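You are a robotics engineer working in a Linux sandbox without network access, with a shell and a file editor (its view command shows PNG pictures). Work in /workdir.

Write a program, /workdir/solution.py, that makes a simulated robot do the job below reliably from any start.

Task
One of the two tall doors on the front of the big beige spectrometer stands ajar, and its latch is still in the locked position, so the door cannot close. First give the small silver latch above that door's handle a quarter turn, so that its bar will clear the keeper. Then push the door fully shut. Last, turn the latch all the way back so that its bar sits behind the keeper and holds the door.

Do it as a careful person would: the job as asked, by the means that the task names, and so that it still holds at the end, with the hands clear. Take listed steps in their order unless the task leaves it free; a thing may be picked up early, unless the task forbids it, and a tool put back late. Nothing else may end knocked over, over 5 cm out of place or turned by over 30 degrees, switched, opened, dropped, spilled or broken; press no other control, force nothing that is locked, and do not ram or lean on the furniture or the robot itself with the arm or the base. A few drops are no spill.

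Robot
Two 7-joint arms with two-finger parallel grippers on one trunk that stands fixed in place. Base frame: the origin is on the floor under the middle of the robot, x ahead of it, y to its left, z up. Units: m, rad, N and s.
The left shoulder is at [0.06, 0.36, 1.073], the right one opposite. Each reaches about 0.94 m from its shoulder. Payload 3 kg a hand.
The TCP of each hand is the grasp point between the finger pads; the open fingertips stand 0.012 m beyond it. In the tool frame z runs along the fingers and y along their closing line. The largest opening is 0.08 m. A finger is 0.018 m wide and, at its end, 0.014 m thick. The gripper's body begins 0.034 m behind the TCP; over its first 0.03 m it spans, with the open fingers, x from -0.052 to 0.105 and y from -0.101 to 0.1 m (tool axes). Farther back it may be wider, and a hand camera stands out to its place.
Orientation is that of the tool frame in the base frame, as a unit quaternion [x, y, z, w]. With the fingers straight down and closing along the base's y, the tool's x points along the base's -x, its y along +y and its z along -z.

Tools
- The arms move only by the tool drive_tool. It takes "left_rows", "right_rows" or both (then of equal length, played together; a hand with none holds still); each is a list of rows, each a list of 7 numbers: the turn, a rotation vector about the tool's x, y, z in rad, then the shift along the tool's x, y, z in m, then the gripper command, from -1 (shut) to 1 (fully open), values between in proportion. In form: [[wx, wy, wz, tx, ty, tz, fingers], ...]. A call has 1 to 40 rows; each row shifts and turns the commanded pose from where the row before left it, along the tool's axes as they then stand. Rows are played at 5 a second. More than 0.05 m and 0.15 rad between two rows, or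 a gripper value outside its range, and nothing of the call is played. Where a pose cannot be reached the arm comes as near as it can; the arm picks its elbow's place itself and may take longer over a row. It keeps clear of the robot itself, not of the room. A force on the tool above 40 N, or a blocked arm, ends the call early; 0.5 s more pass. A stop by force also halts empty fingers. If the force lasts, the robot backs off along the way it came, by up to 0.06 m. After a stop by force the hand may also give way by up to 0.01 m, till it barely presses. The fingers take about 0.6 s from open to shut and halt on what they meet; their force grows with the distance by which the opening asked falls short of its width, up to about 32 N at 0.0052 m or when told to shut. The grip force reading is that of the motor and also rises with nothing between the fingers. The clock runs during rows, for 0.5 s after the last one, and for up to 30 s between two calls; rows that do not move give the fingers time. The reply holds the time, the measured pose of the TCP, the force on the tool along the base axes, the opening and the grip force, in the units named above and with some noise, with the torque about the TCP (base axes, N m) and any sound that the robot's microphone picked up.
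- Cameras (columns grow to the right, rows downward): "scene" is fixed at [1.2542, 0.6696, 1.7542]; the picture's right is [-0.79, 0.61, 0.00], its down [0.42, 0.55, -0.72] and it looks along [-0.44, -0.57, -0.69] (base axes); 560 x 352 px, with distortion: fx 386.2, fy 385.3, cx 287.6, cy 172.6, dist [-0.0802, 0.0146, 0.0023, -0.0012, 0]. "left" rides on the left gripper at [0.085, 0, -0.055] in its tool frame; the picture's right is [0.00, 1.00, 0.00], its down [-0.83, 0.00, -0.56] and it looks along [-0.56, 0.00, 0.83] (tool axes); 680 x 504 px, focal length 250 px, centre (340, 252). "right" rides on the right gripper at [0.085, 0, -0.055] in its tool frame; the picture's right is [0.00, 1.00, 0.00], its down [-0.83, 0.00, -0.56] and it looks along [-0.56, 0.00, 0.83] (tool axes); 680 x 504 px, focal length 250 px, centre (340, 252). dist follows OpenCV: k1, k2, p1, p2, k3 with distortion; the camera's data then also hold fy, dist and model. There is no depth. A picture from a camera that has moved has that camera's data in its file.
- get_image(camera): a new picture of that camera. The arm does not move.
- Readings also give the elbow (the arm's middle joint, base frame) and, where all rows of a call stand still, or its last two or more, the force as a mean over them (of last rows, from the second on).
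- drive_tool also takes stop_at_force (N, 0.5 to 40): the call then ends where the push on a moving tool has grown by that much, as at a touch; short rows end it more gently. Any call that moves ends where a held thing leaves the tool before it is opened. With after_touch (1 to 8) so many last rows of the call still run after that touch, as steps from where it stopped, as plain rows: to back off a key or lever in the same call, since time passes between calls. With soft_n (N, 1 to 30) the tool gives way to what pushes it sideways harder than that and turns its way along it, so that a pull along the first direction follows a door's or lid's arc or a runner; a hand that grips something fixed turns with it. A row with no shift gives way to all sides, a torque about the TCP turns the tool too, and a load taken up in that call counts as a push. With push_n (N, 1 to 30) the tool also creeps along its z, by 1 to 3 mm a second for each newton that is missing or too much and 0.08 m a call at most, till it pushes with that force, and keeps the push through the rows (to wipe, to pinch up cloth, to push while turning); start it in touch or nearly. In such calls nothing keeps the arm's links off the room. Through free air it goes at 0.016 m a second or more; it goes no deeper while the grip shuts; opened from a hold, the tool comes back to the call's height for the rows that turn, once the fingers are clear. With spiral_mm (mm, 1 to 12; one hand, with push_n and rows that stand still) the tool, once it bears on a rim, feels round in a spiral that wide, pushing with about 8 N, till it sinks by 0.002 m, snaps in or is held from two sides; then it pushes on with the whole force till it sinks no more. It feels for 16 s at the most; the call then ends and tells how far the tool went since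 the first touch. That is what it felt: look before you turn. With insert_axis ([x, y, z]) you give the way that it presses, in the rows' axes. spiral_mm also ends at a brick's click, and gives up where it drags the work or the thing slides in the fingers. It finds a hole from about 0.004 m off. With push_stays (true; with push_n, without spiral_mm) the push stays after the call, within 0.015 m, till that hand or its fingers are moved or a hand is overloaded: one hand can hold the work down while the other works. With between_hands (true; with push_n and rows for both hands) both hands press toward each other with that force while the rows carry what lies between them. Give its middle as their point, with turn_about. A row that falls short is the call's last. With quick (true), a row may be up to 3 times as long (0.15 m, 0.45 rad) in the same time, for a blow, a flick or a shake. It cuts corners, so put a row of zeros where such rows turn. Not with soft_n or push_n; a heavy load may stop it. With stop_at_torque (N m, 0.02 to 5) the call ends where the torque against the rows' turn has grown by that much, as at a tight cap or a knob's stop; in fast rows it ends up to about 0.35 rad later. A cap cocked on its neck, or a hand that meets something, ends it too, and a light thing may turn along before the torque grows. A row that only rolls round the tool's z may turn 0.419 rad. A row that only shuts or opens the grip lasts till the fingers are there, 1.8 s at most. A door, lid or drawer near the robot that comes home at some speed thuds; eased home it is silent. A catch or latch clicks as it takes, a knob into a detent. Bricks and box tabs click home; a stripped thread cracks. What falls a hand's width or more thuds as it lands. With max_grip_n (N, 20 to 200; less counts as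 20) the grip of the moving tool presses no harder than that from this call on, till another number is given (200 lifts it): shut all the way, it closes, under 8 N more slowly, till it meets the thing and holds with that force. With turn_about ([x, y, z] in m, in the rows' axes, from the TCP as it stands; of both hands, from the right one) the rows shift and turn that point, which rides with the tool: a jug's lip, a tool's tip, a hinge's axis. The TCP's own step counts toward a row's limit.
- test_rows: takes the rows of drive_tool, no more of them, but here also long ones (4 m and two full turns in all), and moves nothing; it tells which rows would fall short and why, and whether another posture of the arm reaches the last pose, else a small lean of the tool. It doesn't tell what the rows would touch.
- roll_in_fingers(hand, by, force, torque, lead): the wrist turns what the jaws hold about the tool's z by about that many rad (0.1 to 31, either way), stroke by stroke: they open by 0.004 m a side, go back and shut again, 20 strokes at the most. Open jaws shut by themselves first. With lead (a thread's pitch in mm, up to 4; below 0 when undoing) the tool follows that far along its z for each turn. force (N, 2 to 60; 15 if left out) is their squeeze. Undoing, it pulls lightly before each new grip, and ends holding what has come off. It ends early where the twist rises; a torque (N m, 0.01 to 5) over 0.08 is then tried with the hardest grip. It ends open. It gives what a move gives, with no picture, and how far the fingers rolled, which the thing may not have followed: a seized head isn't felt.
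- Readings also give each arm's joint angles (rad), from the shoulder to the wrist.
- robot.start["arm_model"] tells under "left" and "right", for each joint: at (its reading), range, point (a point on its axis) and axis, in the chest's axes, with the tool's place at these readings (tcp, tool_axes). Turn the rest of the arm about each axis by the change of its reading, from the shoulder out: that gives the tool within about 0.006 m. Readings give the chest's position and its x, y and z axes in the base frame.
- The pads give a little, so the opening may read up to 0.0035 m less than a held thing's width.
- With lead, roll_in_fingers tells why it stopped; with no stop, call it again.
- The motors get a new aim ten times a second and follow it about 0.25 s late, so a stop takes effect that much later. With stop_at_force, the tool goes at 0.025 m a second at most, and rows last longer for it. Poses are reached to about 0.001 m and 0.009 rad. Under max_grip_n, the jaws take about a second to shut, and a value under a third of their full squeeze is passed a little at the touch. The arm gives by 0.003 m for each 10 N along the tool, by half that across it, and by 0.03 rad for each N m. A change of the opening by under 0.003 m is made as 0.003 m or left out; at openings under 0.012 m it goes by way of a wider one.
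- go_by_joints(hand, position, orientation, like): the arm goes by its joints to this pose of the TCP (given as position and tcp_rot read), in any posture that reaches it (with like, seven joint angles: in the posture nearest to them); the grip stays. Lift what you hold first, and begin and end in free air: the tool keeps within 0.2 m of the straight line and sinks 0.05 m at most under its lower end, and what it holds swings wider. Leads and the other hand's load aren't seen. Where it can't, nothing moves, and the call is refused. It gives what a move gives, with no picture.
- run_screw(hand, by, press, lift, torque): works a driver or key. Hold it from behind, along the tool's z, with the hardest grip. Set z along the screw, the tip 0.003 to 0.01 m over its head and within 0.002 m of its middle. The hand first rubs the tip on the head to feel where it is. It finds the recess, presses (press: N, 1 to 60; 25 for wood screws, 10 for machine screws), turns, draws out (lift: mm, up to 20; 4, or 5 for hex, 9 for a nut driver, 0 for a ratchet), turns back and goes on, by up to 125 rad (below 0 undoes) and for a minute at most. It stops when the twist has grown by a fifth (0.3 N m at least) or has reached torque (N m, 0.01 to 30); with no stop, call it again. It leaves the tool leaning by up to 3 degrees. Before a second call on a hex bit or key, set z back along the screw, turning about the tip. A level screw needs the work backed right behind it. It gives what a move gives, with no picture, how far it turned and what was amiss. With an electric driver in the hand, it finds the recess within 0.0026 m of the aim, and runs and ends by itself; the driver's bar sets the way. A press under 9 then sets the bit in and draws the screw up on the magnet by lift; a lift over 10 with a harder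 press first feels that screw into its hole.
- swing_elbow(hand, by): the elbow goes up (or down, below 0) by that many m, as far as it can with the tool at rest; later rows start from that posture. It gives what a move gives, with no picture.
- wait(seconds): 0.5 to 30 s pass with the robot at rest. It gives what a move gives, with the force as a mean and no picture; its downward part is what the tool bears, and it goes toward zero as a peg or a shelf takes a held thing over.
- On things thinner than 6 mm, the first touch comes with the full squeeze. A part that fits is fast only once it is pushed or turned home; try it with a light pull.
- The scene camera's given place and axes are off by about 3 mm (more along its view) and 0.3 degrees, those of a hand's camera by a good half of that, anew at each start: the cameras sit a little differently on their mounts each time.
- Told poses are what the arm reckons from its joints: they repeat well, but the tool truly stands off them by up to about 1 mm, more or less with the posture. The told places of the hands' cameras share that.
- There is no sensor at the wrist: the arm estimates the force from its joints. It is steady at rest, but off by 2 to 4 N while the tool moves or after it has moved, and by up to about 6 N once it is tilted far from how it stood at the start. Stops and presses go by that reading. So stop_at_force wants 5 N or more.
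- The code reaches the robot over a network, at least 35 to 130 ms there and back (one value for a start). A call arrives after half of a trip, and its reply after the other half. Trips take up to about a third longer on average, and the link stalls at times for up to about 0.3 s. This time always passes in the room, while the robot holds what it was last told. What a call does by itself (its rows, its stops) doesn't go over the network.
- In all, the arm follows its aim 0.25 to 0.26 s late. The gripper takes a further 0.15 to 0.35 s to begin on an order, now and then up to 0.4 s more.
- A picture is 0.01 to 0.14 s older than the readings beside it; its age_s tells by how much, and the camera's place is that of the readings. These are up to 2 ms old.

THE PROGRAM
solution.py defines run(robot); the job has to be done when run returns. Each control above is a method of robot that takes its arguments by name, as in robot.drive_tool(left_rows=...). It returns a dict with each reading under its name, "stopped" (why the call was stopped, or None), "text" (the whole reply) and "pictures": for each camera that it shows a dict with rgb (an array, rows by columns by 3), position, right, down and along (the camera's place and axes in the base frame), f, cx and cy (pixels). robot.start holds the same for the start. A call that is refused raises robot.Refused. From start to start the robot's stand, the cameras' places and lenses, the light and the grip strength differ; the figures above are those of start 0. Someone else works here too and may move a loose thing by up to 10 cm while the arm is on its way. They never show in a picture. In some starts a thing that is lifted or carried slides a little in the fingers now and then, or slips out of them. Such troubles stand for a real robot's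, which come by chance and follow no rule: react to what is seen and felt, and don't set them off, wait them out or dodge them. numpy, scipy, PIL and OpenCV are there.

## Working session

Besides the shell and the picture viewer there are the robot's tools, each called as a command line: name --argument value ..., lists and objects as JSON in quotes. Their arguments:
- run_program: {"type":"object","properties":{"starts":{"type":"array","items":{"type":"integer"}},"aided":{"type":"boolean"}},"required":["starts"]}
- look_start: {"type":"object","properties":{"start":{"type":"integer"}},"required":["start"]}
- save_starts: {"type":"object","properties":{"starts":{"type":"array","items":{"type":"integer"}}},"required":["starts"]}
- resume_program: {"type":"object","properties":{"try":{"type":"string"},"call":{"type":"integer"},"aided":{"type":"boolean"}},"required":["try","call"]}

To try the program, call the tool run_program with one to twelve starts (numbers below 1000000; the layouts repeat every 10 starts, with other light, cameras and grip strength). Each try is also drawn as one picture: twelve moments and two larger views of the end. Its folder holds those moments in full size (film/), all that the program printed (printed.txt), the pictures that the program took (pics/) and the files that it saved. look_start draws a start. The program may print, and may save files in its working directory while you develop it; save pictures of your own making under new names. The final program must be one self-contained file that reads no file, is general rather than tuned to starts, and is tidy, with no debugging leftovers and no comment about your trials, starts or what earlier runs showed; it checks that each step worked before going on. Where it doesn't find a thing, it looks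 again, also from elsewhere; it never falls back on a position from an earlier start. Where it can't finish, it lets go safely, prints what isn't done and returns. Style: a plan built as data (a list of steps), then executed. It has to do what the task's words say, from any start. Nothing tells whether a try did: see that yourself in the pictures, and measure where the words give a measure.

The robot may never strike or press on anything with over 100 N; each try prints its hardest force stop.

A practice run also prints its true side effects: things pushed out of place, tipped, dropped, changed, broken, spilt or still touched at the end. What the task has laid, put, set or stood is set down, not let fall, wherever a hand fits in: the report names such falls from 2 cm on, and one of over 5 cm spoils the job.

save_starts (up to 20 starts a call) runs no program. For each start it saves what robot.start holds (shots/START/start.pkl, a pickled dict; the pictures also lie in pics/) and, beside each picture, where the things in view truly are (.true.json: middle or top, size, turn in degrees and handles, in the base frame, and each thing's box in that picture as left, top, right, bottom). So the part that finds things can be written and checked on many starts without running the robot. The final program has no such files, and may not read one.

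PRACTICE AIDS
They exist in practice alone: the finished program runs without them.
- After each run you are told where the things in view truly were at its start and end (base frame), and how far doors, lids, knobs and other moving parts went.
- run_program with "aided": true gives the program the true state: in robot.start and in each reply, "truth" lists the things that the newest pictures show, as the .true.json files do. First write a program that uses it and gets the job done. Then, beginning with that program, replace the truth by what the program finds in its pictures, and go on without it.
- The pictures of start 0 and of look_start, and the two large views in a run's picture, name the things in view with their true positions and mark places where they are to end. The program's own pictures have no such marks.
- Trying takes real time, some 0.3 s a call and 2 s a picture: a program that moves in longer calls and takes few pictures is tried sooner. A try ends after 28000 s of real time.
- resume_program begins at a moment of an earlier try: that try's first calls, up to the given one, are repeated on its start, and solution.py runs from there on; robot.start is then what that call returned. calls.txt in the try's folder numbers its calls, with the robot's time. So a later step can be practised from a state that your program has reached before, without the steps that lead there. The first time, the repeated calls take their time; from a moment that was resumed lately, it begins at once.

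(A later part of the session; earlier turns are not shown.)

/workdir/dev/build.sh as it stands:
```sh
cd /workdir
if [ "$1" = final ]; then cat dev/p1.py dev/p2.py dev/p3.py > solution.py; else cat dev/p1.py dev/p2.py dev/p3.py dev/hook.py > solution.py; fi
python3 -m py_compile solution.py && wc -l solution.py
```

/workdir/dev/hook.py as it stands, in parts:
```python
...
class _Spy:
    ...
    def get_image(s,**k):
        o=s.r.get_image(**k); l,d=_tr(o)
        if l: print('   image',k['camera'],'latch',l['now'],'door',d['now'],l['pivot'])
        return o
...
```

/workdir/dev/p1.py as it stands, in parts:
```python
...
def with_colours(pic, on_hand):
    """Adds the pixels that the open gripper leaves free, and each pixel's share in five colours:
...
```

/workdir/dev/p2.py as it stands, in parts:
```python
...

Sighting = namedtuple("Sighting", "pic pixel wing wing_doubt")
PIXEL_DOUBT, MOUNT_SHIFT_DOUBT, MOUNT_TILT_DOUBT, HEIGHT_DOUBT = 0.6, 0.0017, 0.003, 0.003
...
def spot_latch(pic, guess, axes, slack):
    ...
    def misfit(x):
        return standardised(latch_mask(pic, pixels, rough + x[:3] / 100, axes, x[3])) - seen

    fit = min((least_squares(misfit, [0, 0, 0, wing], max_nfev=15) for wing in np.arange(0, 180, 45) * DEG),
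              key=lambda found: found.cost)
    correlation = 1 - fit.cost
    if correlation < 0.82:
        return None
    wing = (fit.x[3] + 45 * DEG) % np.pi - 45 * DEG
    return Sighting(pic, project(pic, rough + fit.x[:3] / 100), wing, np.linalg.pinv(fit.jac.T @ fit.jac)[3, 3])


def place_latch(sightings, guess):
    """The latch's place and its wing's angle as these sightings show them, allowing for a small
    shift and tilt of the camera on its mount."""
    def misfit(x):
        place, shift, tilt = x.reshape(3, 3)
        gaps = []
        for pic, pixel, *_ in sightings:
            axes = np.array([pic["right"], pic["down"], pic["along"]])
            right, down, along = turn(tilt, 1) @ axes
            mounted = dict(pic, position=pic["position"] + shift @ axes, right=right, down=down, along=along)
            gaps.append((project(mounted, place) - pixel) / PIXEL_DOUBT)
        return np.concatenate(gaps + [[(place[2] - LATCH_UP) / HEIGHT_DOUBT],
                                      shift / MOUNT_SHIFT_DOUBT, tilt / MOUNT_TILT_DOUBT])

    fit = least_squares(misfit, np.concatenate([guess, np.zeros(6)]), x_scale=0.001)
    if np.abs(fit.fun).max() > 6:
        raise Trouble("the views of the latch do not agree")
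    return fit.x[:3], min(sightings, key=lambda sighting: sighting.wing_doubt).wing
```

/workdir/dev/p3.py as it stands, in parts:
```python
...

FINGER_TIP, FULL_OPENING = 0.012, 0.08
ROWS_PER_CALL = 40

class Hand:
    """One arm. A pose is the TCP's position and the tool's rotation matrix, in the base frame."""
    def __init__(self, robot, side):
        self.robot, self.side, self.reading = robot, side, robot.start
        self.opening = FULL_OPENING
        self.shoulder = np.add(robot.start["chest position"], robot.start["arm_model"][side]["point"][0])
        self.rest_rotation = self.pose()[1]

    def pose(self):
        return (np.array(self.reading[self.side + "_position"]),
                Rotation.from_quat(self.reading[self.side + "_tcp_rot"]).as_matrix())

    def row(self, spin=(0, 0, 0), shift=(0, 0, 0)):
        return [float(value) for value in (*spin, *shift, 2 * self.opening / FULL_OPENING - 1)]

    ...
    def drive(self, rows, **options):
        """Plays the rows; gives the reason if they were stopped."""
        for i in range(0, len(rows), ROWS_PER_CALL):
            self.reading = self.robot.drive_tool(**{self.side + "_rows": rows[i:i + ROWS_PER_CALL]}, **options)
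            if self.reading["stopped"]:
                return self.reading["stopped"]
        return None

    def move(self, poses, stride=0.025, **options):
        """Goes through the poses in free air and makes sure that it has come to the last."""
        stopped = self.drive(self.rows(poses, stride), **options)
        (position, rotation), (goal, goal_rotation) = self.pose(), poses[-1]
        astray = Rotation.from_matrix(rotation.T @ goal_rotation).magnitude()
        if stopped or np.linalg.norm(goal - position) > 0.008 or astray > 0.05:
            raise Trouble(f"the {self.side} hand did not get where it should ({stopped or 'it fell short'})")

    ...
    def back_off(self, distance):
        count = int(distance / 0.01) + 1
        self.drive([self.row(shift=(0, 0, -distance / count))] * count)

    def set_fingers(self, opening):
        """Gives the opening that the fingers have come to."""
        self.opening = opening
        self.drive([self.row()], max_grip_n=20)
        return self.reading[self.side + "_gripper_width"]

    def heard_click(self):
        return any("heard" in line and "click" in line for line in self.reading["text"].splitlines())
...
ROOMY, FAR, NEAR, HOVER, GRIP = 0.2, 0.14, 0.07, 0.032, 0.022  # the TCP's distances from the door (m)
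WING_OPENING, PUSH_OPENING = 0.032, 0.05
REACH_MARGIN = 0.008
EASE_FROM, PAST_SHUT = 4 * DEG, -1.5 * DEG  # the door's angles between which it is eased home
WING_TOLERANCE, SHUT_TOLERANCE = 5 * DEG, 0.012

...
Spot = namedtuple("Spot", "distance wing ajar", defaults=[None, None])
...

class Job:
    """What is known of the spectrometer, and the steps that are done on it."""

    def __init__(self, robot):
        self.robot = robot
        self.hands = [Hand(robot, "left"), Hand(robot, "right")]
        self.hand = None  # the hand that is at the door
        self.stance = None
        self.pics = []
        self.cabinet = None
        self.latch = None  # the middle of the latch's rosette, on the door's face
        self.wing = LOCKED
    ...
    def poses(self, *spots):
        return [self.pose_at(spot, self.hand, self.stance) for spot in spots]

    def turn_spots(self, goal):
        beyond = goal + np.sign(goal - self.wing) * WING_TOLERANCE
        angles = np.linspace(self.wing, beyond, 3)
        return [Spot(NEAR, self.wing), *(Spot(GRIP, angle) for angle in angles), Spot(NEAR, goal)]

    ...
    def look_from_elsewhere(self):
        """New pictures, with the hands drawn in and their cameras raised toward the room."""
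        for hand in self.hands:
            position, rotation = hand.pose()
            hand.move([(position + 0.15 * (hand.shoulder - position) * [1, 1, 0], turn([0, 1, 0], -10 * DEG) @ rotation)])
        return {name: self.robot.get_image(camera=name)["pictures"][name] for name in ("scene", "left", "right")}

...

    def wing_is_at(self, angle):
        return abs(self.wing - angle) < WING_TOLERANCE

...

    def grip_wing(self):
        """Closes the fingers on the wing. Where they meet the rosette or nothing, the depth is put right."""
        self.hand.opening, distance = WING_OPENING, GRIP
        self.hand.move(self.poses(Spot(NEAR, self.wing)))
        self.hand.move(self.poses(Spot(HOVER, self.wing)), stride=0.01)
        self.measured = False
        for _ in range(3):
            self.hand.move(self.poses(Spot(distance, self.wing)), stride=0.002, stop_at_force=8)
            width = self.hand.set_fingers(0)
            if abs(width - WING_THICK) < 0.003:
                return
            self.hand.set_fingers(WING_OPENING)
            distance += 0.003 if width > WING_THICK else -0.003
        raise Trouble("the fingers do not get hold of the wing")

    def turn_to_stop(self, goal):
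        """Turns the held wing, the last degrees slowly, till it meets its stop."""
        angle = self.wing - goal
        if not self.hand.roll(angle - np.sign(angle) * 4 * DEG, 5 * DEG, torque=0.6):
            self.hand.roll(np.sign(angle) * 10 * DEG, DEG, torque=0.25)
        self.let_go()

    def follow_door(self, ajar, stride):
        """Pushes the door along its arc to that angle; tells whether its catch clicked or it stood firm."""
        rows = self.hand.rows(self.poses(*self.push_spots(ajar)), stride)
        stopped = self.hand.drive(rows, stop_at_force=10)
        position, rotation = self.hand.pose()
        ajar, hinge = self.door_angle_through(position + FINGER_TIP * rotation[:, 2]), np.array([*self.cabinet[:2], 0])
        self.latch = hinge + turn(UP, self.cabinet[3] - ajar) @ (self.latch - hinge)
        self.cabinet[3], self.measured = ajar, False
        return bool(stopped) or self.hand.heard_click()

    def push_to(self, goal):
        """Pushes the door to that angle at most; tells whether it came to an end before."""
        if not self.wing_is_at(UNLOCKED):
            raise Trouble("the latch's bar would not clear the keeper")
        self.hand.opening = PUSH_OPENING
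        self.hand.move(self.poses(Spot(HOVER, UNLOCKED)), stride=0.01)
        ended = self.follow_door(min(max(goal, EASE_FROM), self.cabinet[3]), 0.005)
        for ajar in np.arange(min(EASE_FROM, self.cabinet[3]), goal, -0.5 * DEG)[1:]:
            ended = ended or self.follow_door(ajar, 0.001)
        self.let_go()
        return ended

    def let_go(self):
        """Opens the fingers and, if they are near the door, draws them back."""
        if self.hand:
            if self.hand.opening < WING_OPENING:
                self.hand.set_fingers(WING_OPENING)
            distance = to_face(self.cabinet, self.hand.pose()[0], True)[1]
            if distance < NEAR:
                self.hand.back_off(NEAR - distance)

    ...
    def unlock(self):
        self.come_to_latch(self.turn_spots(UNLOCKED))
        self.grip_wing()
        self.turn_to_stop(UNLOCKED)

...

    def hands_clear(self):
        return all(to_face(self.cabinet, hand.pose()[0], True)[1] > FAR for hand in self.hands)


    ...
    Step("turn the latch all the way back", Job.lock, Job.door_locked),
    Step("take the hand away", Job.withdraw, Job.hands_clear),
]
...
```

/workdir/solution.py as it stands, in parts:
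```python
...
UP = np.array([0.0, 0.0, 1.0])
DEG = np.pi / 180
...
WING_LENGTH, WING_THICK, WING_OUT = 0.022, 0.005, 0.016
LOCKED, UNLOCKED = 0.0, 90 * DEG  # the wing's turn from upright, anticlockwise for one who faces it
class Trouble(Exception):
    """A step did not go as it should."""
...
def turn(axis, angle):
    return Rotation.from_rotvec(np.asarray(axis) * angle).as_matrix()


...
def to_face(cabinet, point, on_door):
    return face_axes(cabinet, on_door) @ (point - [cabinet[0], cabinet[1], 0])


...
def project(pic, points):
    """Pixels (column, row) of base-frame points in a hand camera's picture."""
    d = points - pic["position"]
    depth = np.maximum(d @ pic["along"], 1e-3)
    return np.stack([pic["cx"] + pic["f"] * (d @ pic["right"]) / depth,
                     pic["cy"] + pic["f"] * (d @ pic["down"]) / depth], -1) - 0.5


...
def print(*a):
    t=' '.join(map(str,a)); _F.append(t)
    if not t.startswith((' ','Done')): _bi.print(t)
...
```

View /workdir/runs/012_start3/film.png

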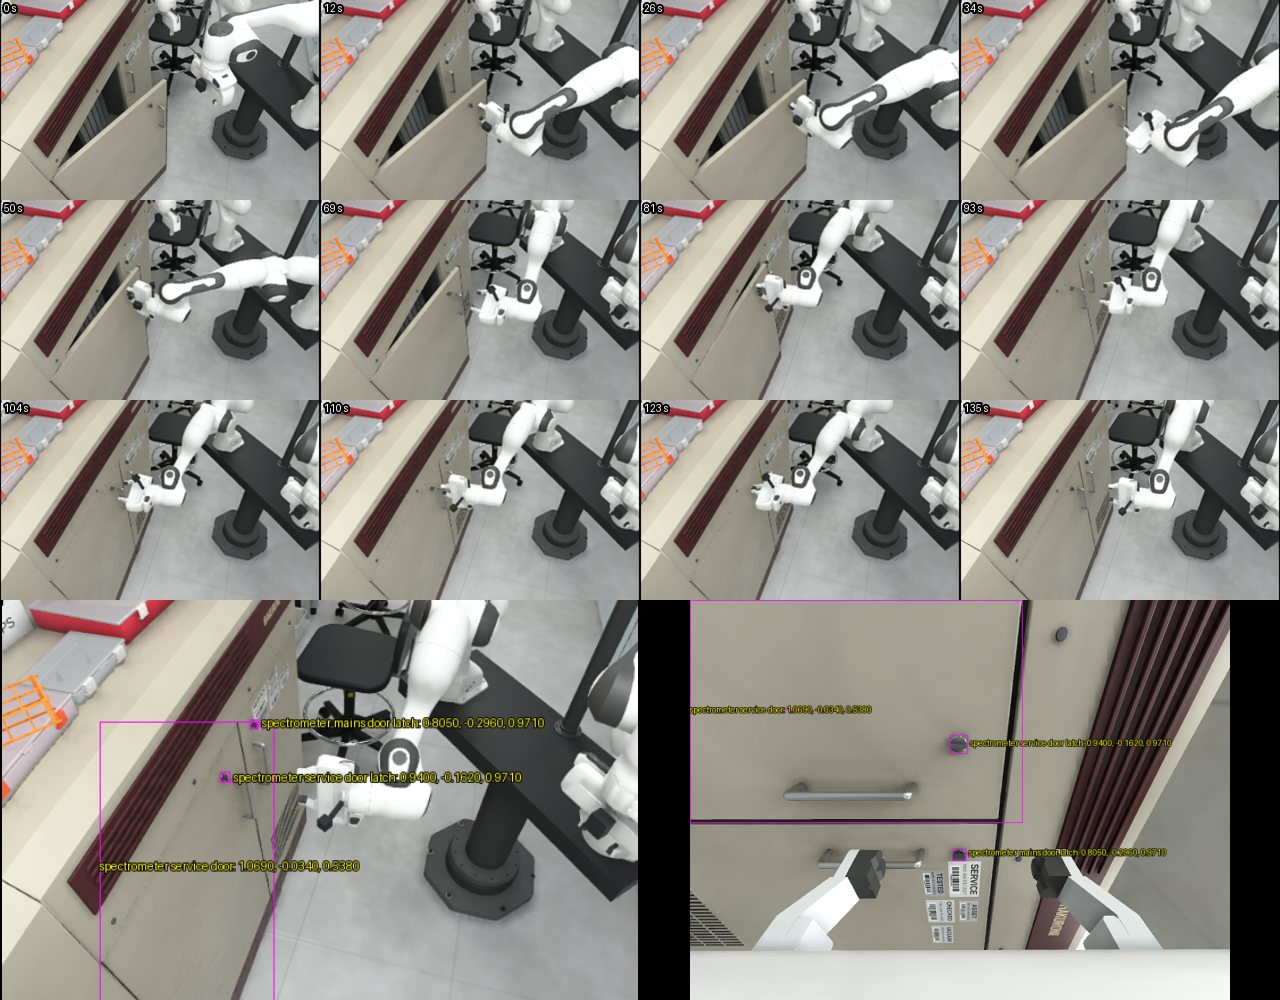

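```bash
cd /workdir; python3 - <<'E'
def rep(s,a,b):
    assert s.count(a)==1,(s.count(a),a); return s.replace(a,b)
s=open('dev/p2.py').read()
s=rep(s,'Sighting = namedtuple("Sighting", "pic pixel wing wing_doubt")','Sighting = namedtuple("Sighting", "pic pixel wing span")  # span: the columns that the wing\'s length covers')
s=rep(s,'''    wing = (fit.x[3] + 45 * DEG) % np.pi - 45 * DEG
    return Sighting(pic, project(pic, rough + fit.x[:3] / 100), wing, np.linalg.pinv(fit.jac.T @ fit.jac)[3, 3])
''','''    centre, wing = rough + fit.x[:3] / 100, np.clip((fit.x[3] + 45 * DEG) % np.pi - 45 * DEG, LOCKED, UNLOCKED)
    ends = centre + np.outer([-0.5, 0.5], WING_LENGTH * turn(axes[1], wing) @ UP)
    return Sighting(pic, project(pic, centre), wing, np.ptp(project(pic, ends)[:, 0]))
''')
s=rep(s,'''    """The latch's place and its wing's angle as these sightings show them, allowing for a small
    shift and tilt of the camera on its mount."""''','''    """The latch's place as these sightings show it, allowing for a small shift and tilt of the camera
    on its mount, and the wing's angle from the picture that shows its broad side best."""''')
s=rep(s,"min(sightings, key=lambda sighting: sighting.wing_doubt).wing","max(sightings, key=lambda sighting: sighting.span).wing")
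open('dev/p2.py','w').write(s)

s=open('dev/p3.py').read()
s=rep(s,'''        self.opening = FULL_OPENING
        self.shoulder''','''        self.opening = FULL_OPENING
        self.grip_offset = 0.0  # how much farther from the door this hand has to grip than it seems
        self.shoulder''')
s=rep(s,'''    def set_fingers(self, opening):
        """Gives the opening that the fingers have come to."""
        self.opening = opening
        self.drive([self.row()], max_grip_n=20)
        return self.reading[self.side + "_gripper_width"]
''','''    def set_fingers(self, opening):
        self.opening = opening
        self.drive([self.row()], max_grip_n=20)

    def width(self):
        return self.reading[self.side + "_gripper_width"]
''')
s=rep(s,"EASE_FROM, PAST_SHUT = 4 * DEG, -1.5 * DEG","EASE_FROM, PAST_SHUT = 4 * DEG, -1.2 * DEG")
s=rep(s,"= 5 * DEG, 0.012","= 5 * DEG, 0.015")
s=rep(s,'''        beyond = goal + np.sign(goal - self.wing) * WING_TOLERANCE
        angles = np.linspace(self.wing, beyond, 3)
''','''        angles = np.linspace(self.wing, goal + sense_of(goal) * WING_TOLERANCE, 3)
''')
s=rep(s,'''

class Job:
''','''

def sense_of(stop):
    """The way (1 or -1) that the wing turns toward this stop."""
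    return np.sign(2 * stop - LOCKED - UNLOCKED)


class Job:
''')
a=s.index("    def grip_wing(self):"); b=s.index("    def follow_door")
s=s[:a]+'''    def make_sure_of_grip(self):
        """Where the shut fingers have met the rosette or nothing, the next grip is less deep or deeper."""
        excess = self.hand.width() - WING_THICK
        if abs(excess) > 0.003:
            self.hand.grip_offset += np.copysign(0.003, excess)
            raise Trouble("the fingers do not hold the wing")

    def turn_wing(self, goal):
        """Pinches the wing and turns it, the last degrees slowly, till it meets its stop."""
        hand = self.hand
        hand.opening, self.measured = WING_OPENING, False
        hand.move(self.poses(Spot(NEAR, self.wing)))
        hand.move(self.poses(Spot(HOVER, self.wing)), stride=0.01)
        hand.move(self.poses(Spot(GRIP + hand.grip_offset, self.wing)), stride=0.002, stop_at_force=8)
        hand.set_fingers(0)
        self.make_sure_of_grip()
        roll = -sense_of(goal)
        if not hand.roll(roll * max(abs(goal - self.wing) - 4 * DEG, 0), 5 * DEG, torque=0.6):
            hand.roll(roll * 10 * DEG, DEG, torque=0.25)
        self.make_sure_of_grip()
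        self.let_go()

'''+s[b:]
s=rep(s,"        ended = self.follow_door(min(max(goal, EASE_FROM), self.cabinet[3]), 0.005)\n","        ended = self.cabinet[3] > EASE_FROM and self.follow_door(max(goal, EASE_FROM), 0.005)\n")
s=rep(s,'''        self.grip_wing()
        self.turn_to_stop(UNLOCKED)''','''        self.turn_wing(UNLOCKED)''')
s=rep(s,'''        self.grip_wing()
        self.turn_to_stop(LOCKED)''','''        self.turn_wing(LOCKED)''')
s=rep(s,'''    def hands_clear(self):
        return all(to_face(self.cabinet, hand.pose()[0], True)[1] > FAR for hand in self.hands)''','''    def hand_clear(self):
        return self.hand_distance() > FAR''')
s=rep(s,"Job.hands_clear","Job.hand_clear")
s=rep(s,'''            distance = to_face(self.cabinet, self.hand.pose()[0], True)[1]
            if distance < NEAR:
                self.hand.back_off(NEAR - distance)''','''            if self.hand_distance() < NEAR:
                self.hand.back_off(NEAR - self.hand_distance())''')
s=rep(s,'''    def wing_is_at(self''','''    def hand_distance(self):
        return to_face(self.cabinet, self.hand.pose()[0], True)[1]

    def wing_is_at(self''')
open('dev/p3.py','w').write(s)
E
cat > dev/faults.py <<'E'

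# ======================= fault injection
_C={}
def _once(k,n=1):
    _C[k]=_C.get(k,0)+1; return _C[k]<=n
_fc=find_cabinet
def find_cabinet(pics):
    r=_fc(pics); print('   cabinet',r)
    if _once('find',2): return None
    return r
_pl2=place_latch
def place_latch(s,g):
    p,w=_pl2(s,g); n=-s[0].pic['along']*[1,1,0]; n/=np.linalg.norm(n)
    return p+BIAS*n,w
_roll=Hand.roll
def _r(self,angle,step,torque):
    if abs(angle)>1 and (_once('roll+') if angle>0 else _once('roll-')): _roll(self,angle*0.55,step,torque); return 'x'
    return _roll(self,angle,step,torque)
Hand.roll=_r
_ds=Job.door_shut
def _d(self): return _ds(self) and not _once('shut')
PLAN=[s._replace(check=_d) if s.check is _ds else s for s in PLAN]
_run2=run
def run(robot):
    global BIAS
    BIAS=0.008 if robot.start['left_position'][1]>0.3 else -0.006
    print('bias',BIAS)
    _run2(robot)
E
sh dev/build.sh; cat dev/faults.py >> solution.py
```

```text
739 solution.py
```

run_program --starts '[7,9,25]' --aided true

```text
start 7: the program ran to its end; ended at 196 s after 129 calls; force stops 1, the hardest at 40 N; side effects: none; picture: runs/013_start7/film.png
truly, at the start (base frame, m): spectrometer service door latch middle [0.752, 0.084, 0.971], turned to 0.0 degrees (shut 0.0, open 90.0); spectrometer service door middle [0.923, 0.145, 0.538], turned to 25.0 degrees (shut 0.0, open 80.0); spectrometer mains door latch middle [0.735, -0.225, 0.971], turned to 0.0 degrees (shut 0.0, open 90.0); red tool case left clip middle [0.908, -0.219, 1.34], turned to -0.0 degrees (shut 0.0, open 80.0); red tool case middle [0.907, -0.37, 1.322], turned -139.0 degrees; red tool case lid middle [0.909, -0.371, 1.348], turned to -0.0 degrees (shut 0.0, open 115.0)
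truly, at the end (base frame, m): spectrometer service door latch middle [0.869, -0.091, 0.971], turned to 0.0 degrees (shut 0.0, open 90.0); spectrometer service door middle [0.998, 0.037, 0.538], turned to 0.0 degrees (shut 0.0, open 80.0); spectrometer mains door latch middle [0.735, -0.225, 0.971], turned to 0.0 degrees (shut 0.0, open 90.0); red tool case right clip middle [0.759, -0.349, 1.34], turned to -0.0 degrees (shut 0.0, open 80.0)
truly, parts that move: spectrometer service door latch turns from 0 (shut) to 90 (open) degrees: 0 at the start, 0 to 90 on the way, 0 at the end; spectrometer service door turns from 0 (shut) to 80 (open) degrees: 25 at the start, 0 to 25.2 on the way, 0 at the end; spectrometer mains door latch turns from 0 (shut) to 90 (open) degrees: 0 at the start, 0 to 0 on the way, 0 at the end; red tool case left clip turns from 0 (shut) to 80 (open) degrees: -0 at the start, -0 to -0 on the way, -0 at the end; red tool case lid turns from 0 (shut) to 115 (open) degrees: -0 at the start, -0 to -0 on the way, -0 at the end; red tool case right clip turns from 0 (shut) to 80 (open) degrees: -0 at the start, -0 to -0 on the way, -0 at the end; spare fittings case right clip turns from 0 (shut) to 80 (open) degrees: -0 at the start, -0 to -0 on the way, -0 at the end; spare fittings case left clip turns from 0 (shut) to 80 (open) degrees: -0 at the start, -0 to -0 on the way, -0 at the end
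bias -0.006
find the door that stands ajar: the check did not pass
find the door that stands ajar: the check did not pass
give the latch a quarter turn: the fingers do not hold the wing
give the latch a quarter turn: the check did not pass
push the door shut: the check did not pass
turn the latch all the way back: the check did not pass

start 9: the program ran to its end; ended at 248 s after 218 calls; force stops 0; side effects: none; picture: runs/013_start9/film.png
truly, at the start (base frame, m): spectrometer service door latch middle [0.823, 0.013, 0.971], turned to 0.0 degrees (shut 0.0, open 90.0); spectrometer service door middle [0.994, 0.075, 0.538], turned to 25.0 degrees (shut 0.0, open 80.0); spectrometer mains door latch middle [0.805, -0.296, 0.971], turned to 0.0 degrees (shut 0.0, open 90.0); red tool case left clip middle [0.979, -0.29, 1.34], turned to -0.0 degrees (shut 0.0, open 80.0); red tool case middle [0.978, -0.44, 1.322], turned -139.0 degrees
truly, at the end (base frame, m): spectrometer service door latch middle [0.94, -0.162, 0.971], turned to 0.0 degrees (shut 0.0, open 90.0); spectrometer service door middle [1.068, -0.034, 0.538], turned to 0.0 degrees (shut 0.0, open 80.0); spectrometer mains door latch middle [0.805, -0.296, 0.971], turned to 0.0 degrees (shut 0.0, open 90.0)
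truly, parts that move: spectrometer service door latch turns from 0 (shut) to 90 (open) degrees: 0 at the start, 0 to 90 on the way, 0 at the end; spectrometer service door turns from 0 (shut) to 80 (open) degrees: 25 at the start, 0 to 25.1 on the way, 0 at the end; spectrometer mains door latch turns from 0 (shut) to 90 (open) degrees: 0 at the start, 0 to 0 on the way, 0 at the end; red tool case left clip turns from 0 (shut) to 80 (open) degrees: -0 at the start, -0 to -0 on the way, -0 at the end; spare fittings case right clip turns from 0 (shut) to 80 (open) degrees: -0 at the start, -0 to -0 on the way, -0 at the end; spare fittings case left clip turns from 0 (shut) to 80 (open) degrees: -0 at the start, -0 to -0 on the way, -0 at the end; spare fittings case lid turns from 0 (shut) to 115 (open) degrees: -0 at the start, -0 to -0 on the way, -0 at the end
bias -0.006
find the door that stands ajar: the check did not pass
find the door that stands ajar: the check did not pass
give the latch a quarter turn: the fingers do not hold the wing
give the latch a quarter turn: the check did not pass
push the door shut: the check did not pass
turn the latch all the way back: the fingers do not hold the wing
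turn the latch all the way back: the check did not pass

start 25: the program ran to its end; ended at 209 s after 134 calls; force stops 0; side effects: none; picture: runs/013_start25/film.png
truly, at the start (base frame, m): spectrometer service door latch middle [0.473, 0.541, 0.971], turned to 0.0 degrees (shut 0.0, open 90.0); spectrometer service door middle [0.55, 0.705, 0.538], turned to 25.0 degrees (shut 0.0, open 80.0); spectrometer mains door latch middle [0.679, 0.31, 0.971], turned to 0.0 degrees (shut 0.0, open 90.0); spare fittings case right clip middle [0.785, 0.55, 1.321], turned to -0.0 degrees (shut 0.0, open 80.0)
truly, at the end (base frame, m): spectrometer service door latch middle [0.679, 0.5, 0.971], turned to 0.0 degrees (shut 0.0, open 90.0); spectrometer service door middle [0.68, 0.681, 0.538], turned to 0.0 degrees (shut 0.0, open 80.0); spectrometer mains door latch middle [0.679, 0.31, 0.971], turned to 0.0 degrees (shut 0.0, open 90.0)
truly, parts that move: spectrometer service door latch turns from 0 (shut) to 90 (open) degrees: 0 at the start, 0 to 90 on the way, 0 at the end; spectrometer service door turns from 0 (shut) to 80 (open) degrees: 25 at the start, 0 to 25 on the way, 0 at the end; spectrometer mains door latch turns from 0 (shut) to 90 (open) degrees: 0 at the start, 0 to 0 on the way, 0 at the end; spare fittings case right clip turns from 0 (shut) to 80 (open) degrees: -0 at the start, -0 to -0 on the way, -0 at the end; spare fittings case left clip turns from 0 (shut) to 80 (open) degrees: -0 at the start, -0 to -0 on the way, -0 at the end; spare fittings case lid turns from 0 (shut) to 115 (open) degrees: -0 at the start, -0 to -0 on the way, -0 at the end; tubing case right clip turns from 0 (shut) to 80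 (open) degrees: -0 at the start, -0 to -0 on the way, -0 at the end
bias 0.008
find the door that stands ajar: the check did not pass
find the door that stands ajar: the check did not pass
give the latch a quarter turn: the fingers do not hold the wing
give the latch a quarter turn: the check did not pass
push the door shut: the check did not pass
turn the latch all the way back: the fingers do not hold the wing
turn the latch all the way back: the check did not pass
```

```bash
cd /workdir; grep -n -m1 -B6 "its limit" runs/013_start7/log.txt | grep -v ' test ' | cut -c1-260; echo; for s in 7 9 25; do echo == $s; grep -E "cabinet" runs/013_start$s/log.txt; grep -E "^ +[0-9.]+ [lr] " runs/013_start$s/log.txt | head -5 | cut -c1-120; grep -E "max_grip" runs/013_start$s/log.txt | sed -E 's/.* w ([0-9.]+) .*/\1/' | tr '\n' ' '; echo; done
```

```text
132-   place 2 err along/out/up [2.3 1.2 0.6] wing -1.0
133-   134.6 l 14 {} [0.8158, -0.0412, 0.9654] F [-1.3, 2.7, 0.2] w 0.0797 q [0.0, 1.0, 0.6, 1.3, 2.5, 0.5, 1.7]  ['head pan, tilt: [0.328, 0.667]']
134-   image left latch 90.0 door 0.0 [0.863, -0.085, 0.965]
135-   spot (array([340.9, 256.3]), np.float64(90.0))
136-   place 3 err along/out/up [1.6 1.2 0.7] wing -1.0
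137-   136.6 l 4 {} [0.8421, -0.0674, 0.9659] F [-1.8, 3.3, -0.9] w 0.0497 q [0.1, 1.1, 0.6, 1.0, 2.4, 0.4, 1.7]  ['head pan, tilt: [0.328, 0.667]']
138:   140.5 l 26 {'stop_at_force': 10} [0.8523, -0.0772, 0.9659] F [-2.0, 3.8, -1.1] w 0.0497 q [0.2, 1.2, 0.6, 0.9, 2.3, 0.4, 1.8] stopped in row 17 (left hand): the force on the tool passed its limit at 40 N (the reading ['head pan, tilt: [0.328, 0.667]', '

== 7
   cabinet [1.21009811 0.26032522 2.35286821 0.42828295]
   cabinet [1.21011344 0.26105645 2.35364454 0.42904458]
   cabinet [1.20999592 0.26194224 2.35394723 0.42894677]
   2.7 l 3 {} [0.3968, 0.2778, 1.1768] F [1.7, 0.9, 0.0] w 0.0799 q [0.1, -0.8, 0.1, 2.5, 0.1, 1.2, 0.2]  ['head pan, ti
   4.1 r 4 {} [0.4887, -0.2222, 1.1423] F [0.5, 1.8, 1.3] w 0.0799 q [0.2, -0.4, 0.1, 2.4, -0.0, 1.0, 0.3]  ['head pan, 
   7.0 l 3 {} [0.3459, 0.2903, 1.178] F [0.3, 0.4, 0.1] w 0.0799 q [0.1, -1.1, 0.1, 2.7, 0.0, 1.2, 0.2]  ['head pan, til
   8.4 r 3 {} [0.4236, -0.243, 1.1439] F [-0.7, 0.4, 1.4] w 0.0799 q [0.2, -0.8, 0.1, 2.7, -0.0, 0.9, 0.3]  ['head pan, 
   15.4 l 22 {} [0.7055, 0.2248, 0.9651] F [-2.1, 3.3, 0.5] w 0.0799 q [0.0, 0.6, -0.1, 2.0, 1.8, 1.5, 0.6]  ['head pan,
0.0218 0.0318 0.005 0.0321 0.005 0.0321 0.005 0.0321 0.005 0.0321 
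== 9
   cabinet [1.28093591 0.18544378 2.35222173 0.42718668]
   cabinet [1.28098752 0.18398129 2.35086096 0.42799815]
   cabinet [1.28134317 0.18412179 2.35046367 0.42852696]
   2.9 l 3 {} [0.4312, 0.2045, 1.189] F [0.5, -1.4, 0.4] w 0.0801 q [0.2, -0.6, 0.2, 2.4, 0.0, 1.2, 0.4]  
   4.2 r 4 {} [0.5109, -0.3105, 1.15] F [0.5, -0.9, 0.0] w 0.0801 q [0.1, -0.4, 0.0, 2.4, -0.0, 1.0, 0.1]  
   7.1 l 3 {} [0.3761, 0.2269, 1.1889] F [1.7, -2.3, 0.3] w 0.0801 q [0.2, -0.9, 0.2, 2.6, 0.0, 1.1, 0.4]  
   8.4 r 3 {} [0.4429, -0.3175, 1.1504] F [-0.3, -0.4, 2.1] w 0.0801 q [0.1, -0.8, 0.0, 2.7, -0.0, 0.9, 0.1]  
   15.9 l 22 {} [0.7767, 0.1488, 0.9672] F [2.2, 0.5, 1.5] w 0.0801 q [0.1, 0.7, -0.1, 1.7, 1.9, 1.3, 0.7]  
0.0219 0.0318 0.0051 0.0321 0.0051 0.0321 0.0219 0.0318 0.0051 0.0324 0.0054 0.0324 
== 25
   cabinet [0.66578653 0.9857496  3.143973   0.43274038]
   cabinet [0.66525269 0.98602397 3.14264258 0.42827544]
   cabinet [0.66359512 0.98725934 3.14518581 0.42424413]
   2.7 l 3 {} [0.3369, 0.4654, 1.1731] F [1.1, -0.1, -0.8] w 0.0799 q [-0.3, -1.0, -0.1, 2.6, -0.0, 1.3, -0.3]  
   4.1 r 4 {} [0.473, -0.0118, 1.148] F [-1.4, 1.4, -0.2] w 0.0799 q [0.6, -0.1, 0.1, 2.1, -0.1, 1.1, 0.8]  
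   7.0 l 2 {} [0.2956, 0.4499, 1.1731] F [1.8, 0.1, 0.4] w 0.0799 q [-0.3, -1.3, -0.1, 2.8, 0.0, 1.3, -0.3]  
   8.4 r 4 {} [0.4111, -0.0643, 1.1479] F [-0.5, 1.3, 0.0] w 0.0799 q [0.6, -0.5, 0.1, 2.4, -0.2, 0.9, 0.9]  
   16.8 l 29 {} [0.3373, 0.6006, 0.9637] F [-0.1, -2.5, 2.1] w 0.0799 q [-0.2, 0.2, -1.1, 2.7, 1.5, 1.8, 0.3]  
0.0 0.032 0.005 0.032 0.005 0.032 0.0007 0.0317 0.005 0.032 0.005 0.032 
```

```bash
cd /workdir; cat dev/p3.py | sed -n 75,330p
```

```text
# ---------------------------------------------------------------------------------- the job

ROOMY, FAR, NEAR, HOVER, GRIP = 0.2, 0.14, 0.07, 0.032, 0.022  # the TCP's distances from the door (m)
WING_OPENING, PUSH_OPENING = 0.032, 0.05
REACH_MARGIN = 0.008
EASE_FROM, PAST_SHUT = 4 * DEG, -1.2 * DEG  # the door's angles between which it is eased home
WING_TOLERANCE, SHUT_TOLERANCE = 5 * DEG, 0.015

# How a hand stands to the latch: the way (1 or -1) that it rolls from camera-up to take the wing
# when that lies level, and how far its wrist swings from the door's normal toward its shoulder.
Stance = namedtuple("Stance", "way lean")
STANCES = [Stance(way, lean * DEG) for lean in (0, 3, 5, 7, 10, 13, 16) for way in (-1, 1)]

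# A place of the hand before the latch: the TCP's distance from the door, the angle of a wing that
# would lie between the fingers (None: the camera is up) and the door's angle (None: as it stands).
Spot = namedtuple("Spot", "distance wing ajar", defaults=[None, None])
VIEWS = [Spot(FAR), Spot(NEAR), Spot(NEAR, UNLOCKED)]


def sense_of(stop):
    """The way (1 or -1) that the wing turns toward this stop."""
    return np.sign(2 * stop - LOCKED - UNLOCKED)


class Job:
    """What is known of the spectrometer, and the steps that are done on it."""

    def __init__(self, robot):
        self.robot = robot
        self.hands = [Hand(robot, "left"), Hand(robot, "right")]
        self.hand = None  # the hand that is at the door
        self.stance = None
        self.pics = []
        self.cabinet = None
        self.latch = None  # the middle of the latch's rosette, on the door's face
        self.wing = LOCKED
        self.measured = False  # whether the hand has seen the latch as it now stands
        self.came_home = False  # whether the door was heard or felt to shut

    # ---- poses at the latch

    def pose_at(self, spot, hand, stance):
        swing = turn(UP, 0 if spot.ajar is None else self.cabinet[3] - spot.ajar)
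        hinge = np.array([*self.cabinet[:2], 0])
        along, out, _ = face_axes(self.cabinet, True) @ swing.T
        wing_middle = hinge + swing @ (self.latch - hinge) + FINGER_TIP * out
        back = np.cos(stance.lean) * out + np.sin(stance.lean) * np.sign((hand.shoulder - wing_middle) @ along) * along
        roll = 0 if spot.wing is None else (1 + stance.way) * 90 * DEG - spot.wing
        rotation = np.column_stack([UP, np.cross(UP, back), -back]) @ turn(UP, roll)
        return wing_middle + (spot.distance - FINGER_TIP) * back, rotation

    def poses(self, *spots):
        return [self.pose_at(spot, self.hand, self.stance) for spot in spots]

    def turn_spots(self, goal):
        angles = np.linspace(self.wing, goal + sense_of(goal) * WING_TOLERANCE, 3)
        return [Spot(NEAR, self.wing), *(Spot(GRIP, angle) for angle in angles), Spot(NEAR, goal)]

    def push_spots(self, ajar):
        """The fingertips follow the door's arc, above and below the level wing."""
        count = min(int(abs(self.cabinet[3] - ajar) / (2 * DEG)) + 2, 20)
        return [Spot(FINGER_TIP, UNLOCKED, angle) for angle in np.linspace(self.cabinet[3], ajar, count)]

    def clear_of_doors(self, position):
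        for on_door in (False, True):
            lack = ROOMY - to_face(self.cabinet, position, on_door)[1]
            position = position + max(lack, 0) * face_axes(self.cabinet, on_door)[1]
        return position

    def way_in(self, hand, stance):
        """Poses that bring a hand from where it is to the first view."""
        position, rotation = hand.pose()
        if hand is not self.hand:
            poses = [(self.clear_of_doors(position), rotation)]
        else:
            upside_down = rotation[2, 0] < -0.5
            poses = self.poses(Spot(NEAR, UNLOCKED)) if upside_down else []
        return poses + [self.pose_at(VIEWS[0], hand, stance)]

    # ---- choosing a hand

    def suits(self, hand, stance, spots):
        """Whether the hand reaches the views and these spots in that stance, with some to spare."""
        poses = [self.pose_at(spot, hand, stance) for spot in VIEWS[1:] + spots]
        stretched = [(p + REACH_MARGIN * (p - hand.shoulder) / np.linalg.norm(p - hand.shoulder), r) for p, r in poses]
        return hand.reaches(self.way_in(hand, stance) + stretched)

    def find_stance(self, hand, spots):
        return next((stance for stance in STANCES if self.suits(hand, stance, spots)), None)

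    def come_to_latch(self, spots):
        """Brings a hand that can go through these spots before the latch, and measures the latch."""
        for hand in sorted(self.hands, key=lambda h: (h is not self.hand, -to_face(self.cabinet, h.shoulder, True)[1])):
            stance = self.find_stance(hand, spots)
            if stance:
                if not self.measured or (hand, stance) != (self.hand, self.stance):
                    self.measure_latch(hand, stance)
                return
            if hand is self.hand:
                self.park()
        raise Trouble("neither hand reaches")

    def park(self):
        """Takes the hand from the door to a place before its shoulder, out of the other's way."""
        hand = self.hand
        place = self.clear_of_doors(hand.shoulder + [0.4, np.copysign(0.1, hand.shoulder[1]), 0.08])
        poses = self.way_in(hand, self.stance) + self.poses(Spot(ROOMY)) + [(place, hand.rest_rotation)]
        self.hand = None
        hand.move(poses)

    # ---- looking

    def look_from_elsewhere(self):
        """New pictures, with the hands drawn in and their cameras raised toward the room."""
        for hand in self.hands:
            position, rotation = hand.pose()
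            hand.move([(position + 0.15 * (hand.shoulder - position) * [1, 1, 0], turn([0, 1, 0], -10 * DEG) @ rotation)])
        return {name: self.robot.get_image(camera=name)["pictures"][name] for name in ("scene", "left", "right")}

    def sight_latch(self, slack):
        """Finds the latch in a new picture; failing that, from farther back."""
        for retreat in (0, 0.04, 0.08):
            if retreat:
                self.hand.back_off(0.04)
            sighting = spot_latch(self.hand.picture(), self.latch, face_axes(self.cabinet, True), slack + retreat)
            if sighting:
                return sighting
        raise Trouble("the latch is not to be seen")

    def measure_latch(self, hand, stance):
        """Views the latch from afar, from near and with the camera rolled, so that its mounting error shows."""
        poses = self.way_in(hand, stance)
        self.hand, self.stance, hand.opening = hand, stance, FULL_OPENING
        sightings = []
        for view in VIEWS:
            hand.move(self.poses(view) if sightings else poses)
            sightings.append(self.sight_latch(0.015 if sightings else 0.06))
            self.latch, self.wing = place_latch(sightings, self.latch)
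            self.cabinet[3] = self.door_angle_through(self.latch)
        self.measured = True

    def door_angle_through(self, point):
        along, out, _ = to_face(self.cabinet, point, False)
        return np.arctan2(out, along)

    def hand_distance(self):
        return to_face(self.cabinet, self.hand.pose()[0], True)[1]

    def wing_is_at(self, angle):
        return abs(self.wing - angle) < WING_TOLERANCE

    def door_is_flush(self):
        return abs(to_face(self.cabinet, self.latch, False)[1]) < SHUT_TOLERANCE

    # ---- touching

    def make_sure_of_grip(self):
        """Where the shut fingers have met the rosette or nothing, the next grip is less deep or deeper."""
        excess = self.hand.width() - WING_THICK
        if abs(excess) > 0.003:
            self.hand.grip_offset += np.copysign(0.003, excess)
            raise Trouble("the fingers do not hold the wing")

    def turn_wing(self, goal):
        """Pinches the wing and turns it, the last degrees slowly, till it meets its stop."""
        hand = self.hand
        hand.opening, self.measured = WING_OPENING, False
        hand.move(self.poses(Spot(NEAR, self.wing)))
        hand.move(self.poses(Spot(HOVER, self.wing)), stride=0.01)
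        hand.move(self.poses(Spot(GRIP + hand.grip_offset, self.wing)), stride=0.002, stop_at_force=8)
        hand.set_fingers(0)
        self.make_sure_of_grip()
        roll = -sense_of(goal)
        if not hand.roll(roll * max(abs(goal - self.wing) - 4 * DEG, 0), 5 * DEG, torque=0.6):
            hand.roll(roll * 10 * DEG, DEG, torque=0.25)
        self.make_sure_of_grip()
        self.let_go()

    def follow_door(self, ajar, stride):
        """Pushes the door along its arc to that angle; tells whether its catch clicked or it stood firm."""
        rows = self.hand.rows(self.poses(*self.push_spots(ajar)), stride)
        stopped = self.hand.drive(rows, stop_at_force=10)
        position, rotation = self.hand.pose()
        ajar, hinge = self.door_angle_through(position + FINGER_TIP * rotation[:, 2]), np.array([*self.cabinet[:2], 0])
        self.latch = hinge + turn(UP, self.cabinet[3] - ajar) @ (self.latch - hinge)
        self.cabinet[3], self.measured = ajar, False
        return bool(stopped) or self.hand.heard_click()

    def push_to(self, goal):
        """Pushes the door to that angle at most; tells whether it came to an end before."""
        if not self.wing_is_at(UNLOCKED):
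            raise Trouble("the latch's bar would not clear the keeper")
        self.hand.opening = PUSH_OPENING
        self.hand.move(self.poses(Spot(HOVER, UNLOCKED)), stride=0.01)
        ended = self.cabinet[3] > EASE_FROM and self.follow_door(max(goal, EASE_FROM), 0.005)
        for ajar in np.arange(min(EASE_FROM, self.cabinet[3]), goal, -0.5 * DEG)[1:]:
            ended = ended or self.follow_door(ajar, 0.001)
        self.let_go()
        return ended

    def let_go(self):
        """Opens the fingers and, if they are near the door, draws them back."""
        if self.hand:
            if self.hand.opening < WING_OPENING:
                self.hand.set_fingers(WING_OPENING)
            if self.hand_distance() < NEAR:
                self.hand.back_off(NEAR - self.hand_distance())

    # ---- the steps

    def find_door(self):
        pictures = self.look_from_elsewhere() if self.pics else self.robot.start["pictures"]
        self.pics = [with_colours(pic, name != "scene") for name, pic in pictures.items()]
        self.cabinet = find_cabinet(self.pics)
        if self.cabinet is not None:
            self.latch = to_base(self.cabinet, (LATCH_ALONG, 0, LATCH_UP), True)

    def unlock(self):
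        self.come_to_latch(self.turn_spots(UNLOCKED))
        self.turn_wing(UNLOCKED)

    def shut_door(self):
        """A hand that cannot follow the door all the way pushes it as far as it can; the other does the rest."""
        if self.hand and not self.find_stance(self.hand, self.push_spots(PAST_SHUT)):
            for ajar in np.arange(EASE_FROM + 2 * DEG, self.cabinet[3] - 2 * DEG, 2 * DEG):
                if self.measured and self.suits(self.hand, self.stance, self.push_spots(ajar - DEG)):
                    self.push_to(ajar)
                    break
        self.come_to_latch(self.push_spots(PAST_SHUT))
        self.came_home = self.push_to(PAST_SHUT)

    def lock(self):
        self.come_to_latch(self.turn_spots(LOCKED))
        if not self.door_is_flush():
            raise Trouble("the door has not stayed shut")
        self.turn_wing(LOCKED)

    def withdraw(self):
        self.hand.move(self.poses(Spot(ROOMY, UNLOCKED)))

    # ---- their checks

    def door_found(self):
        return self.cabinet is not None

    def latch_unlocked(self):
        self.measure_latch(self.hand, self.stance)
        return self.wing_is_at(UNLOCKED)

    def door_shut(self):
        self.measure_latch(self.hand, self.stance)
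        return self.came_home and self.door_is_flush()

    def door_locked(self):
```

```bash
cd /workdir; python3 - <<'E'
def rep(s,a,b):
    assert s.count(a)==1,(s.count(a),a); return s.replace(a,b)
s=open('dev/p3.py').read()
s=rep(s,'''        self.pics = []
''','''        self.looked = False  # whether the pictures of the start have been used
''')
s=rep(s,'''            hand.move([(position + 0.15 * (hand.shoulder - position) * [1, 1, 0], turn([0, 1, 0], -10 * DEG) @ rotation)])
        return {name: self.robot.get_image(camera=name)["pictures"][name] for name in ("scene", "left", "right")}
''','''            inward = 0.15 * (hand.shoulder - position) * [1, 1, 0]
            hand.move([(position + inward, turn([0, 1, 0], -10 * DEG) @ rotation)])
        return {name: self.robot.get_image(camera=name)["pictures"][name] for name in self.robot.start["pictures"]}
''')
s=rep(s,'''        pictures = self.look_from_elsewhere() if self.pics else self.robot.start["pictures"]
        self.pics = [with_colours(pic, name != "scene") for name, pic in pictures.items()]
        self.cabinet = find_cabinet(self.pics)
''','''        pictures = self.look_from_elsewhere() if self.looked else self.robot.start["pictures"]
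        self.looked = True
        self.cabinet = find_cabinet([with_colours(pic, name in SIDES) for name, pic in pictures.items()])
''')
s=rep(s,'''[Hand(robot, "left"), Hand(robot, "right")]''','''[Hand(robot, side) for side in SIDES]''')
s=rep(s,'''FINGER_TIP, FULL_OPENING = 0.012, 0.08
''','''SIDES = ("left", "right")
FINGER_TIP, FULL_OPENING = 0.012, 0.08
''')
open('dev/p3.py','w').write(s)
E
cat dev/data.py; sh dev/build.sh final
```

```text
import pickle,json,os,numpy as np
def starts(): return sorted(int(d) for d in os.listdir('/workdir/shots'))
def get(i):
    s=pickle.load(open(f'/workdir/shots/{i}/start.pkl','rb')); T={}
    for c in ['scene','left','right']:
        for t in json.load(open(f'/workdir/shots/{i}/pics/000_{c}.true.json'))['things']: T[t['name']]=t
    return s,T
def true_pose(T):
    h=T['spectrometer service door']['pivot']; n=T['spectrometer service door latch']['axis']
    yaw=np.radians(round((np.degrees(np.arctan2(n[1],n[0]))+25)/5)*5)
    return np.array([h[0],h[1],yaw,np.radians(25)])
def project(c,P):
    d=P-c['position']; z=d@c['along']; zz=np.maximum(z,1e-3)
    x=d@c['right']/zz; y=d@c['down']/zz; ok=z>0.02
    if 'dist' in c:
        k1,k2,p1,p2,k3=c['dist']; r=x*x+y*y; g=1+r*(k1+r*(k2+r*k3)); ok&=r<2
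        x,y=x*g+2*p1*x*y+p2*(r+2*x*x),y*g+p1*(r+2*y*y)+2*p2*x*y
    return c['cx']+c['f']*x,c['cy']+c.get('fy',c['f'])*y,ok
698 solution.py
```

save_starts --starts '[40,41,42,43,44,45,46,47,48,49,50,51,52,53,54,55,56,57,58,59]'

```text
shots/40: start.pkl, pics/000_scene.true.json, pics/000_right.true.json, pics/000_left.true.json
shots/41: start.pkl, pics/000_scene.true.json, pics/000_right.true.json, pics/000_left.true.json
shots/42: start.pkl, pics/000_scene.true.json, pics/000_right.true.json, pics/000_left.true.json
shots/43: start.pkl, pics/000_scene.true.json, pics/000_right.true.json, pics/000_left.true.json
shots/44: start.pkl, pics/000_scene.true.json, pics/000_right.true.json, pics/000_left.true.json
shots/45: start.pkl, pics/000_scene.true.json, pics/000_right.true.json, pics/000_left.true.json
shots/46: start.pkl, pics/000_scene.true.json, pics/000_right.true.json, pics/000_left.true.json
shots/47: start.pkl, pics/000_scene.true.json, pics/000_right.true.json, pics/000_left.true.json
shots/48: start.pkl, pics/000_scene.true.json, pics/000_right.true.json, pics/000_left.true.json
shots/49: start.pkl, pics/000_scene.true.json, pics/000_right.true.json, pics/000_left.true.json
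shots/50: start.pkl, pics/000_scene.true.json, pics/000_right.true.json, pics/000_left.true.json
shots/51: start.pkl, pics/000_scene.true.json, pics/000_right.true.json, pics/000_left.true.json
shots/52: start.pkl, pics/000_scene.true.json, pics/000_right.true.json, pics/000_left.true.json
shots/53: start.pkl, pics/000_scene.true.json, pics/000_right.true.json, pics/000_left.true.json
shots/54: start.pkl, pics/000_scene.true.json, pics/000_right.true.json, pics/000_left.true.json
shots/55: start.pkl, pics/000_scene.true.json, pics/000_right.true.json, pics/000_left.true.json
shots/56: start.pkl, pics/000_scene.true.json, pics/000_right.true.json, pics/000_left.true.json
shots/57: start.pkl, pics/000_scene.true.json, pics/000_right.true.json, pics/000_left.true.json
shots/58: start.pkl, pics/000_scene.true.json, pics/000_right.true.json, pics/000_left.true.json
shots/59: start.pkl, pics/000_scene.true.json, pics/000_right.true.json, pics/000_left.true.json
```

save_starts --starts '[60,61,62,63,64,65,66,67,68,69,70,71,72,73,74,75,76,77,78,79]'

```text
shots/60: start.pkl, pics/000_scene.true.json, pics/000_right.true.json, pics/000_left.true.json
shots/61: start.pkl, pics/000_scene.true.json, pics/000_right.true.json, pics/000_left.true.json
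shots/62: start.pkl, pics/000_scene.true.json, pics/000_right.true.json, pics/000_left.true.json
shots/63: start.pkl, pics/000_scene.true.json, pics/000_right.true.json, pics/000_left.true.json
shots/64: start.pkl, pics/000_scene.true.json, pics/000_right.true.json, pics/000_left.true.json
shots/65: start.pkl, pics/000_scene.true.json, pics/000_right.true.json, pics/000_left.true.json
shots/66: start.pkl, pics/000_scene.true.json, pics/000_right.true.json, pics/000_left.true.json
shots/67: start.pkl, pics/000_scene.true.json, pics/000_right.true.json, pics/000_left.true.json
shots/68: start.pkl, pics/000_scene.true.json, pics/000_right.true.json, pics/000_left.true.json
shots/69: start.pkl, pics/000_scene.true.json, pics/000_right.true.json, pics/000_left.true.json
shots/70: start.pkl, pics/000_scene.true.json, pics/000_right.true.json, pics/000_left.true.json
shots/71: start.pkl, pics/000_scene.true.json, pics/000_right.true.json, pics/000_left.true.json
shots/72: start.pkl, pics/000_scene.true.json, pics/000_right.true.json, pics/000_left.true.json
shots/73: start.pkl, pics/000_scene.true.json, pics/000_right.true.json, pics/000_left.true.json
shots/74: start.pkl, pics/000_scene.true.json, pics/000_right.true.json, pics/000_left.true.json
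shots/75: start.pkl, pics/000_scene.true.json, pics/000_right.true.json, pics/000_left.true.json
shots/76: start.pkl, pics/000_scene.true.json, pics/000_right.true.json, pics/000_left.true.json
shots/77: start.pkl, pics/000_scene.true.json, pics/000_right.true.json, pics/000_left.true.json
shots/78: start.pkl, pics/000_scene.true.json, pics/000_right.true.json, pics/000_left.true.json
shots/79: start.pkl, pics/000_scene.true.json, pics/000_right.true.json, pics/000_left.true.json
```

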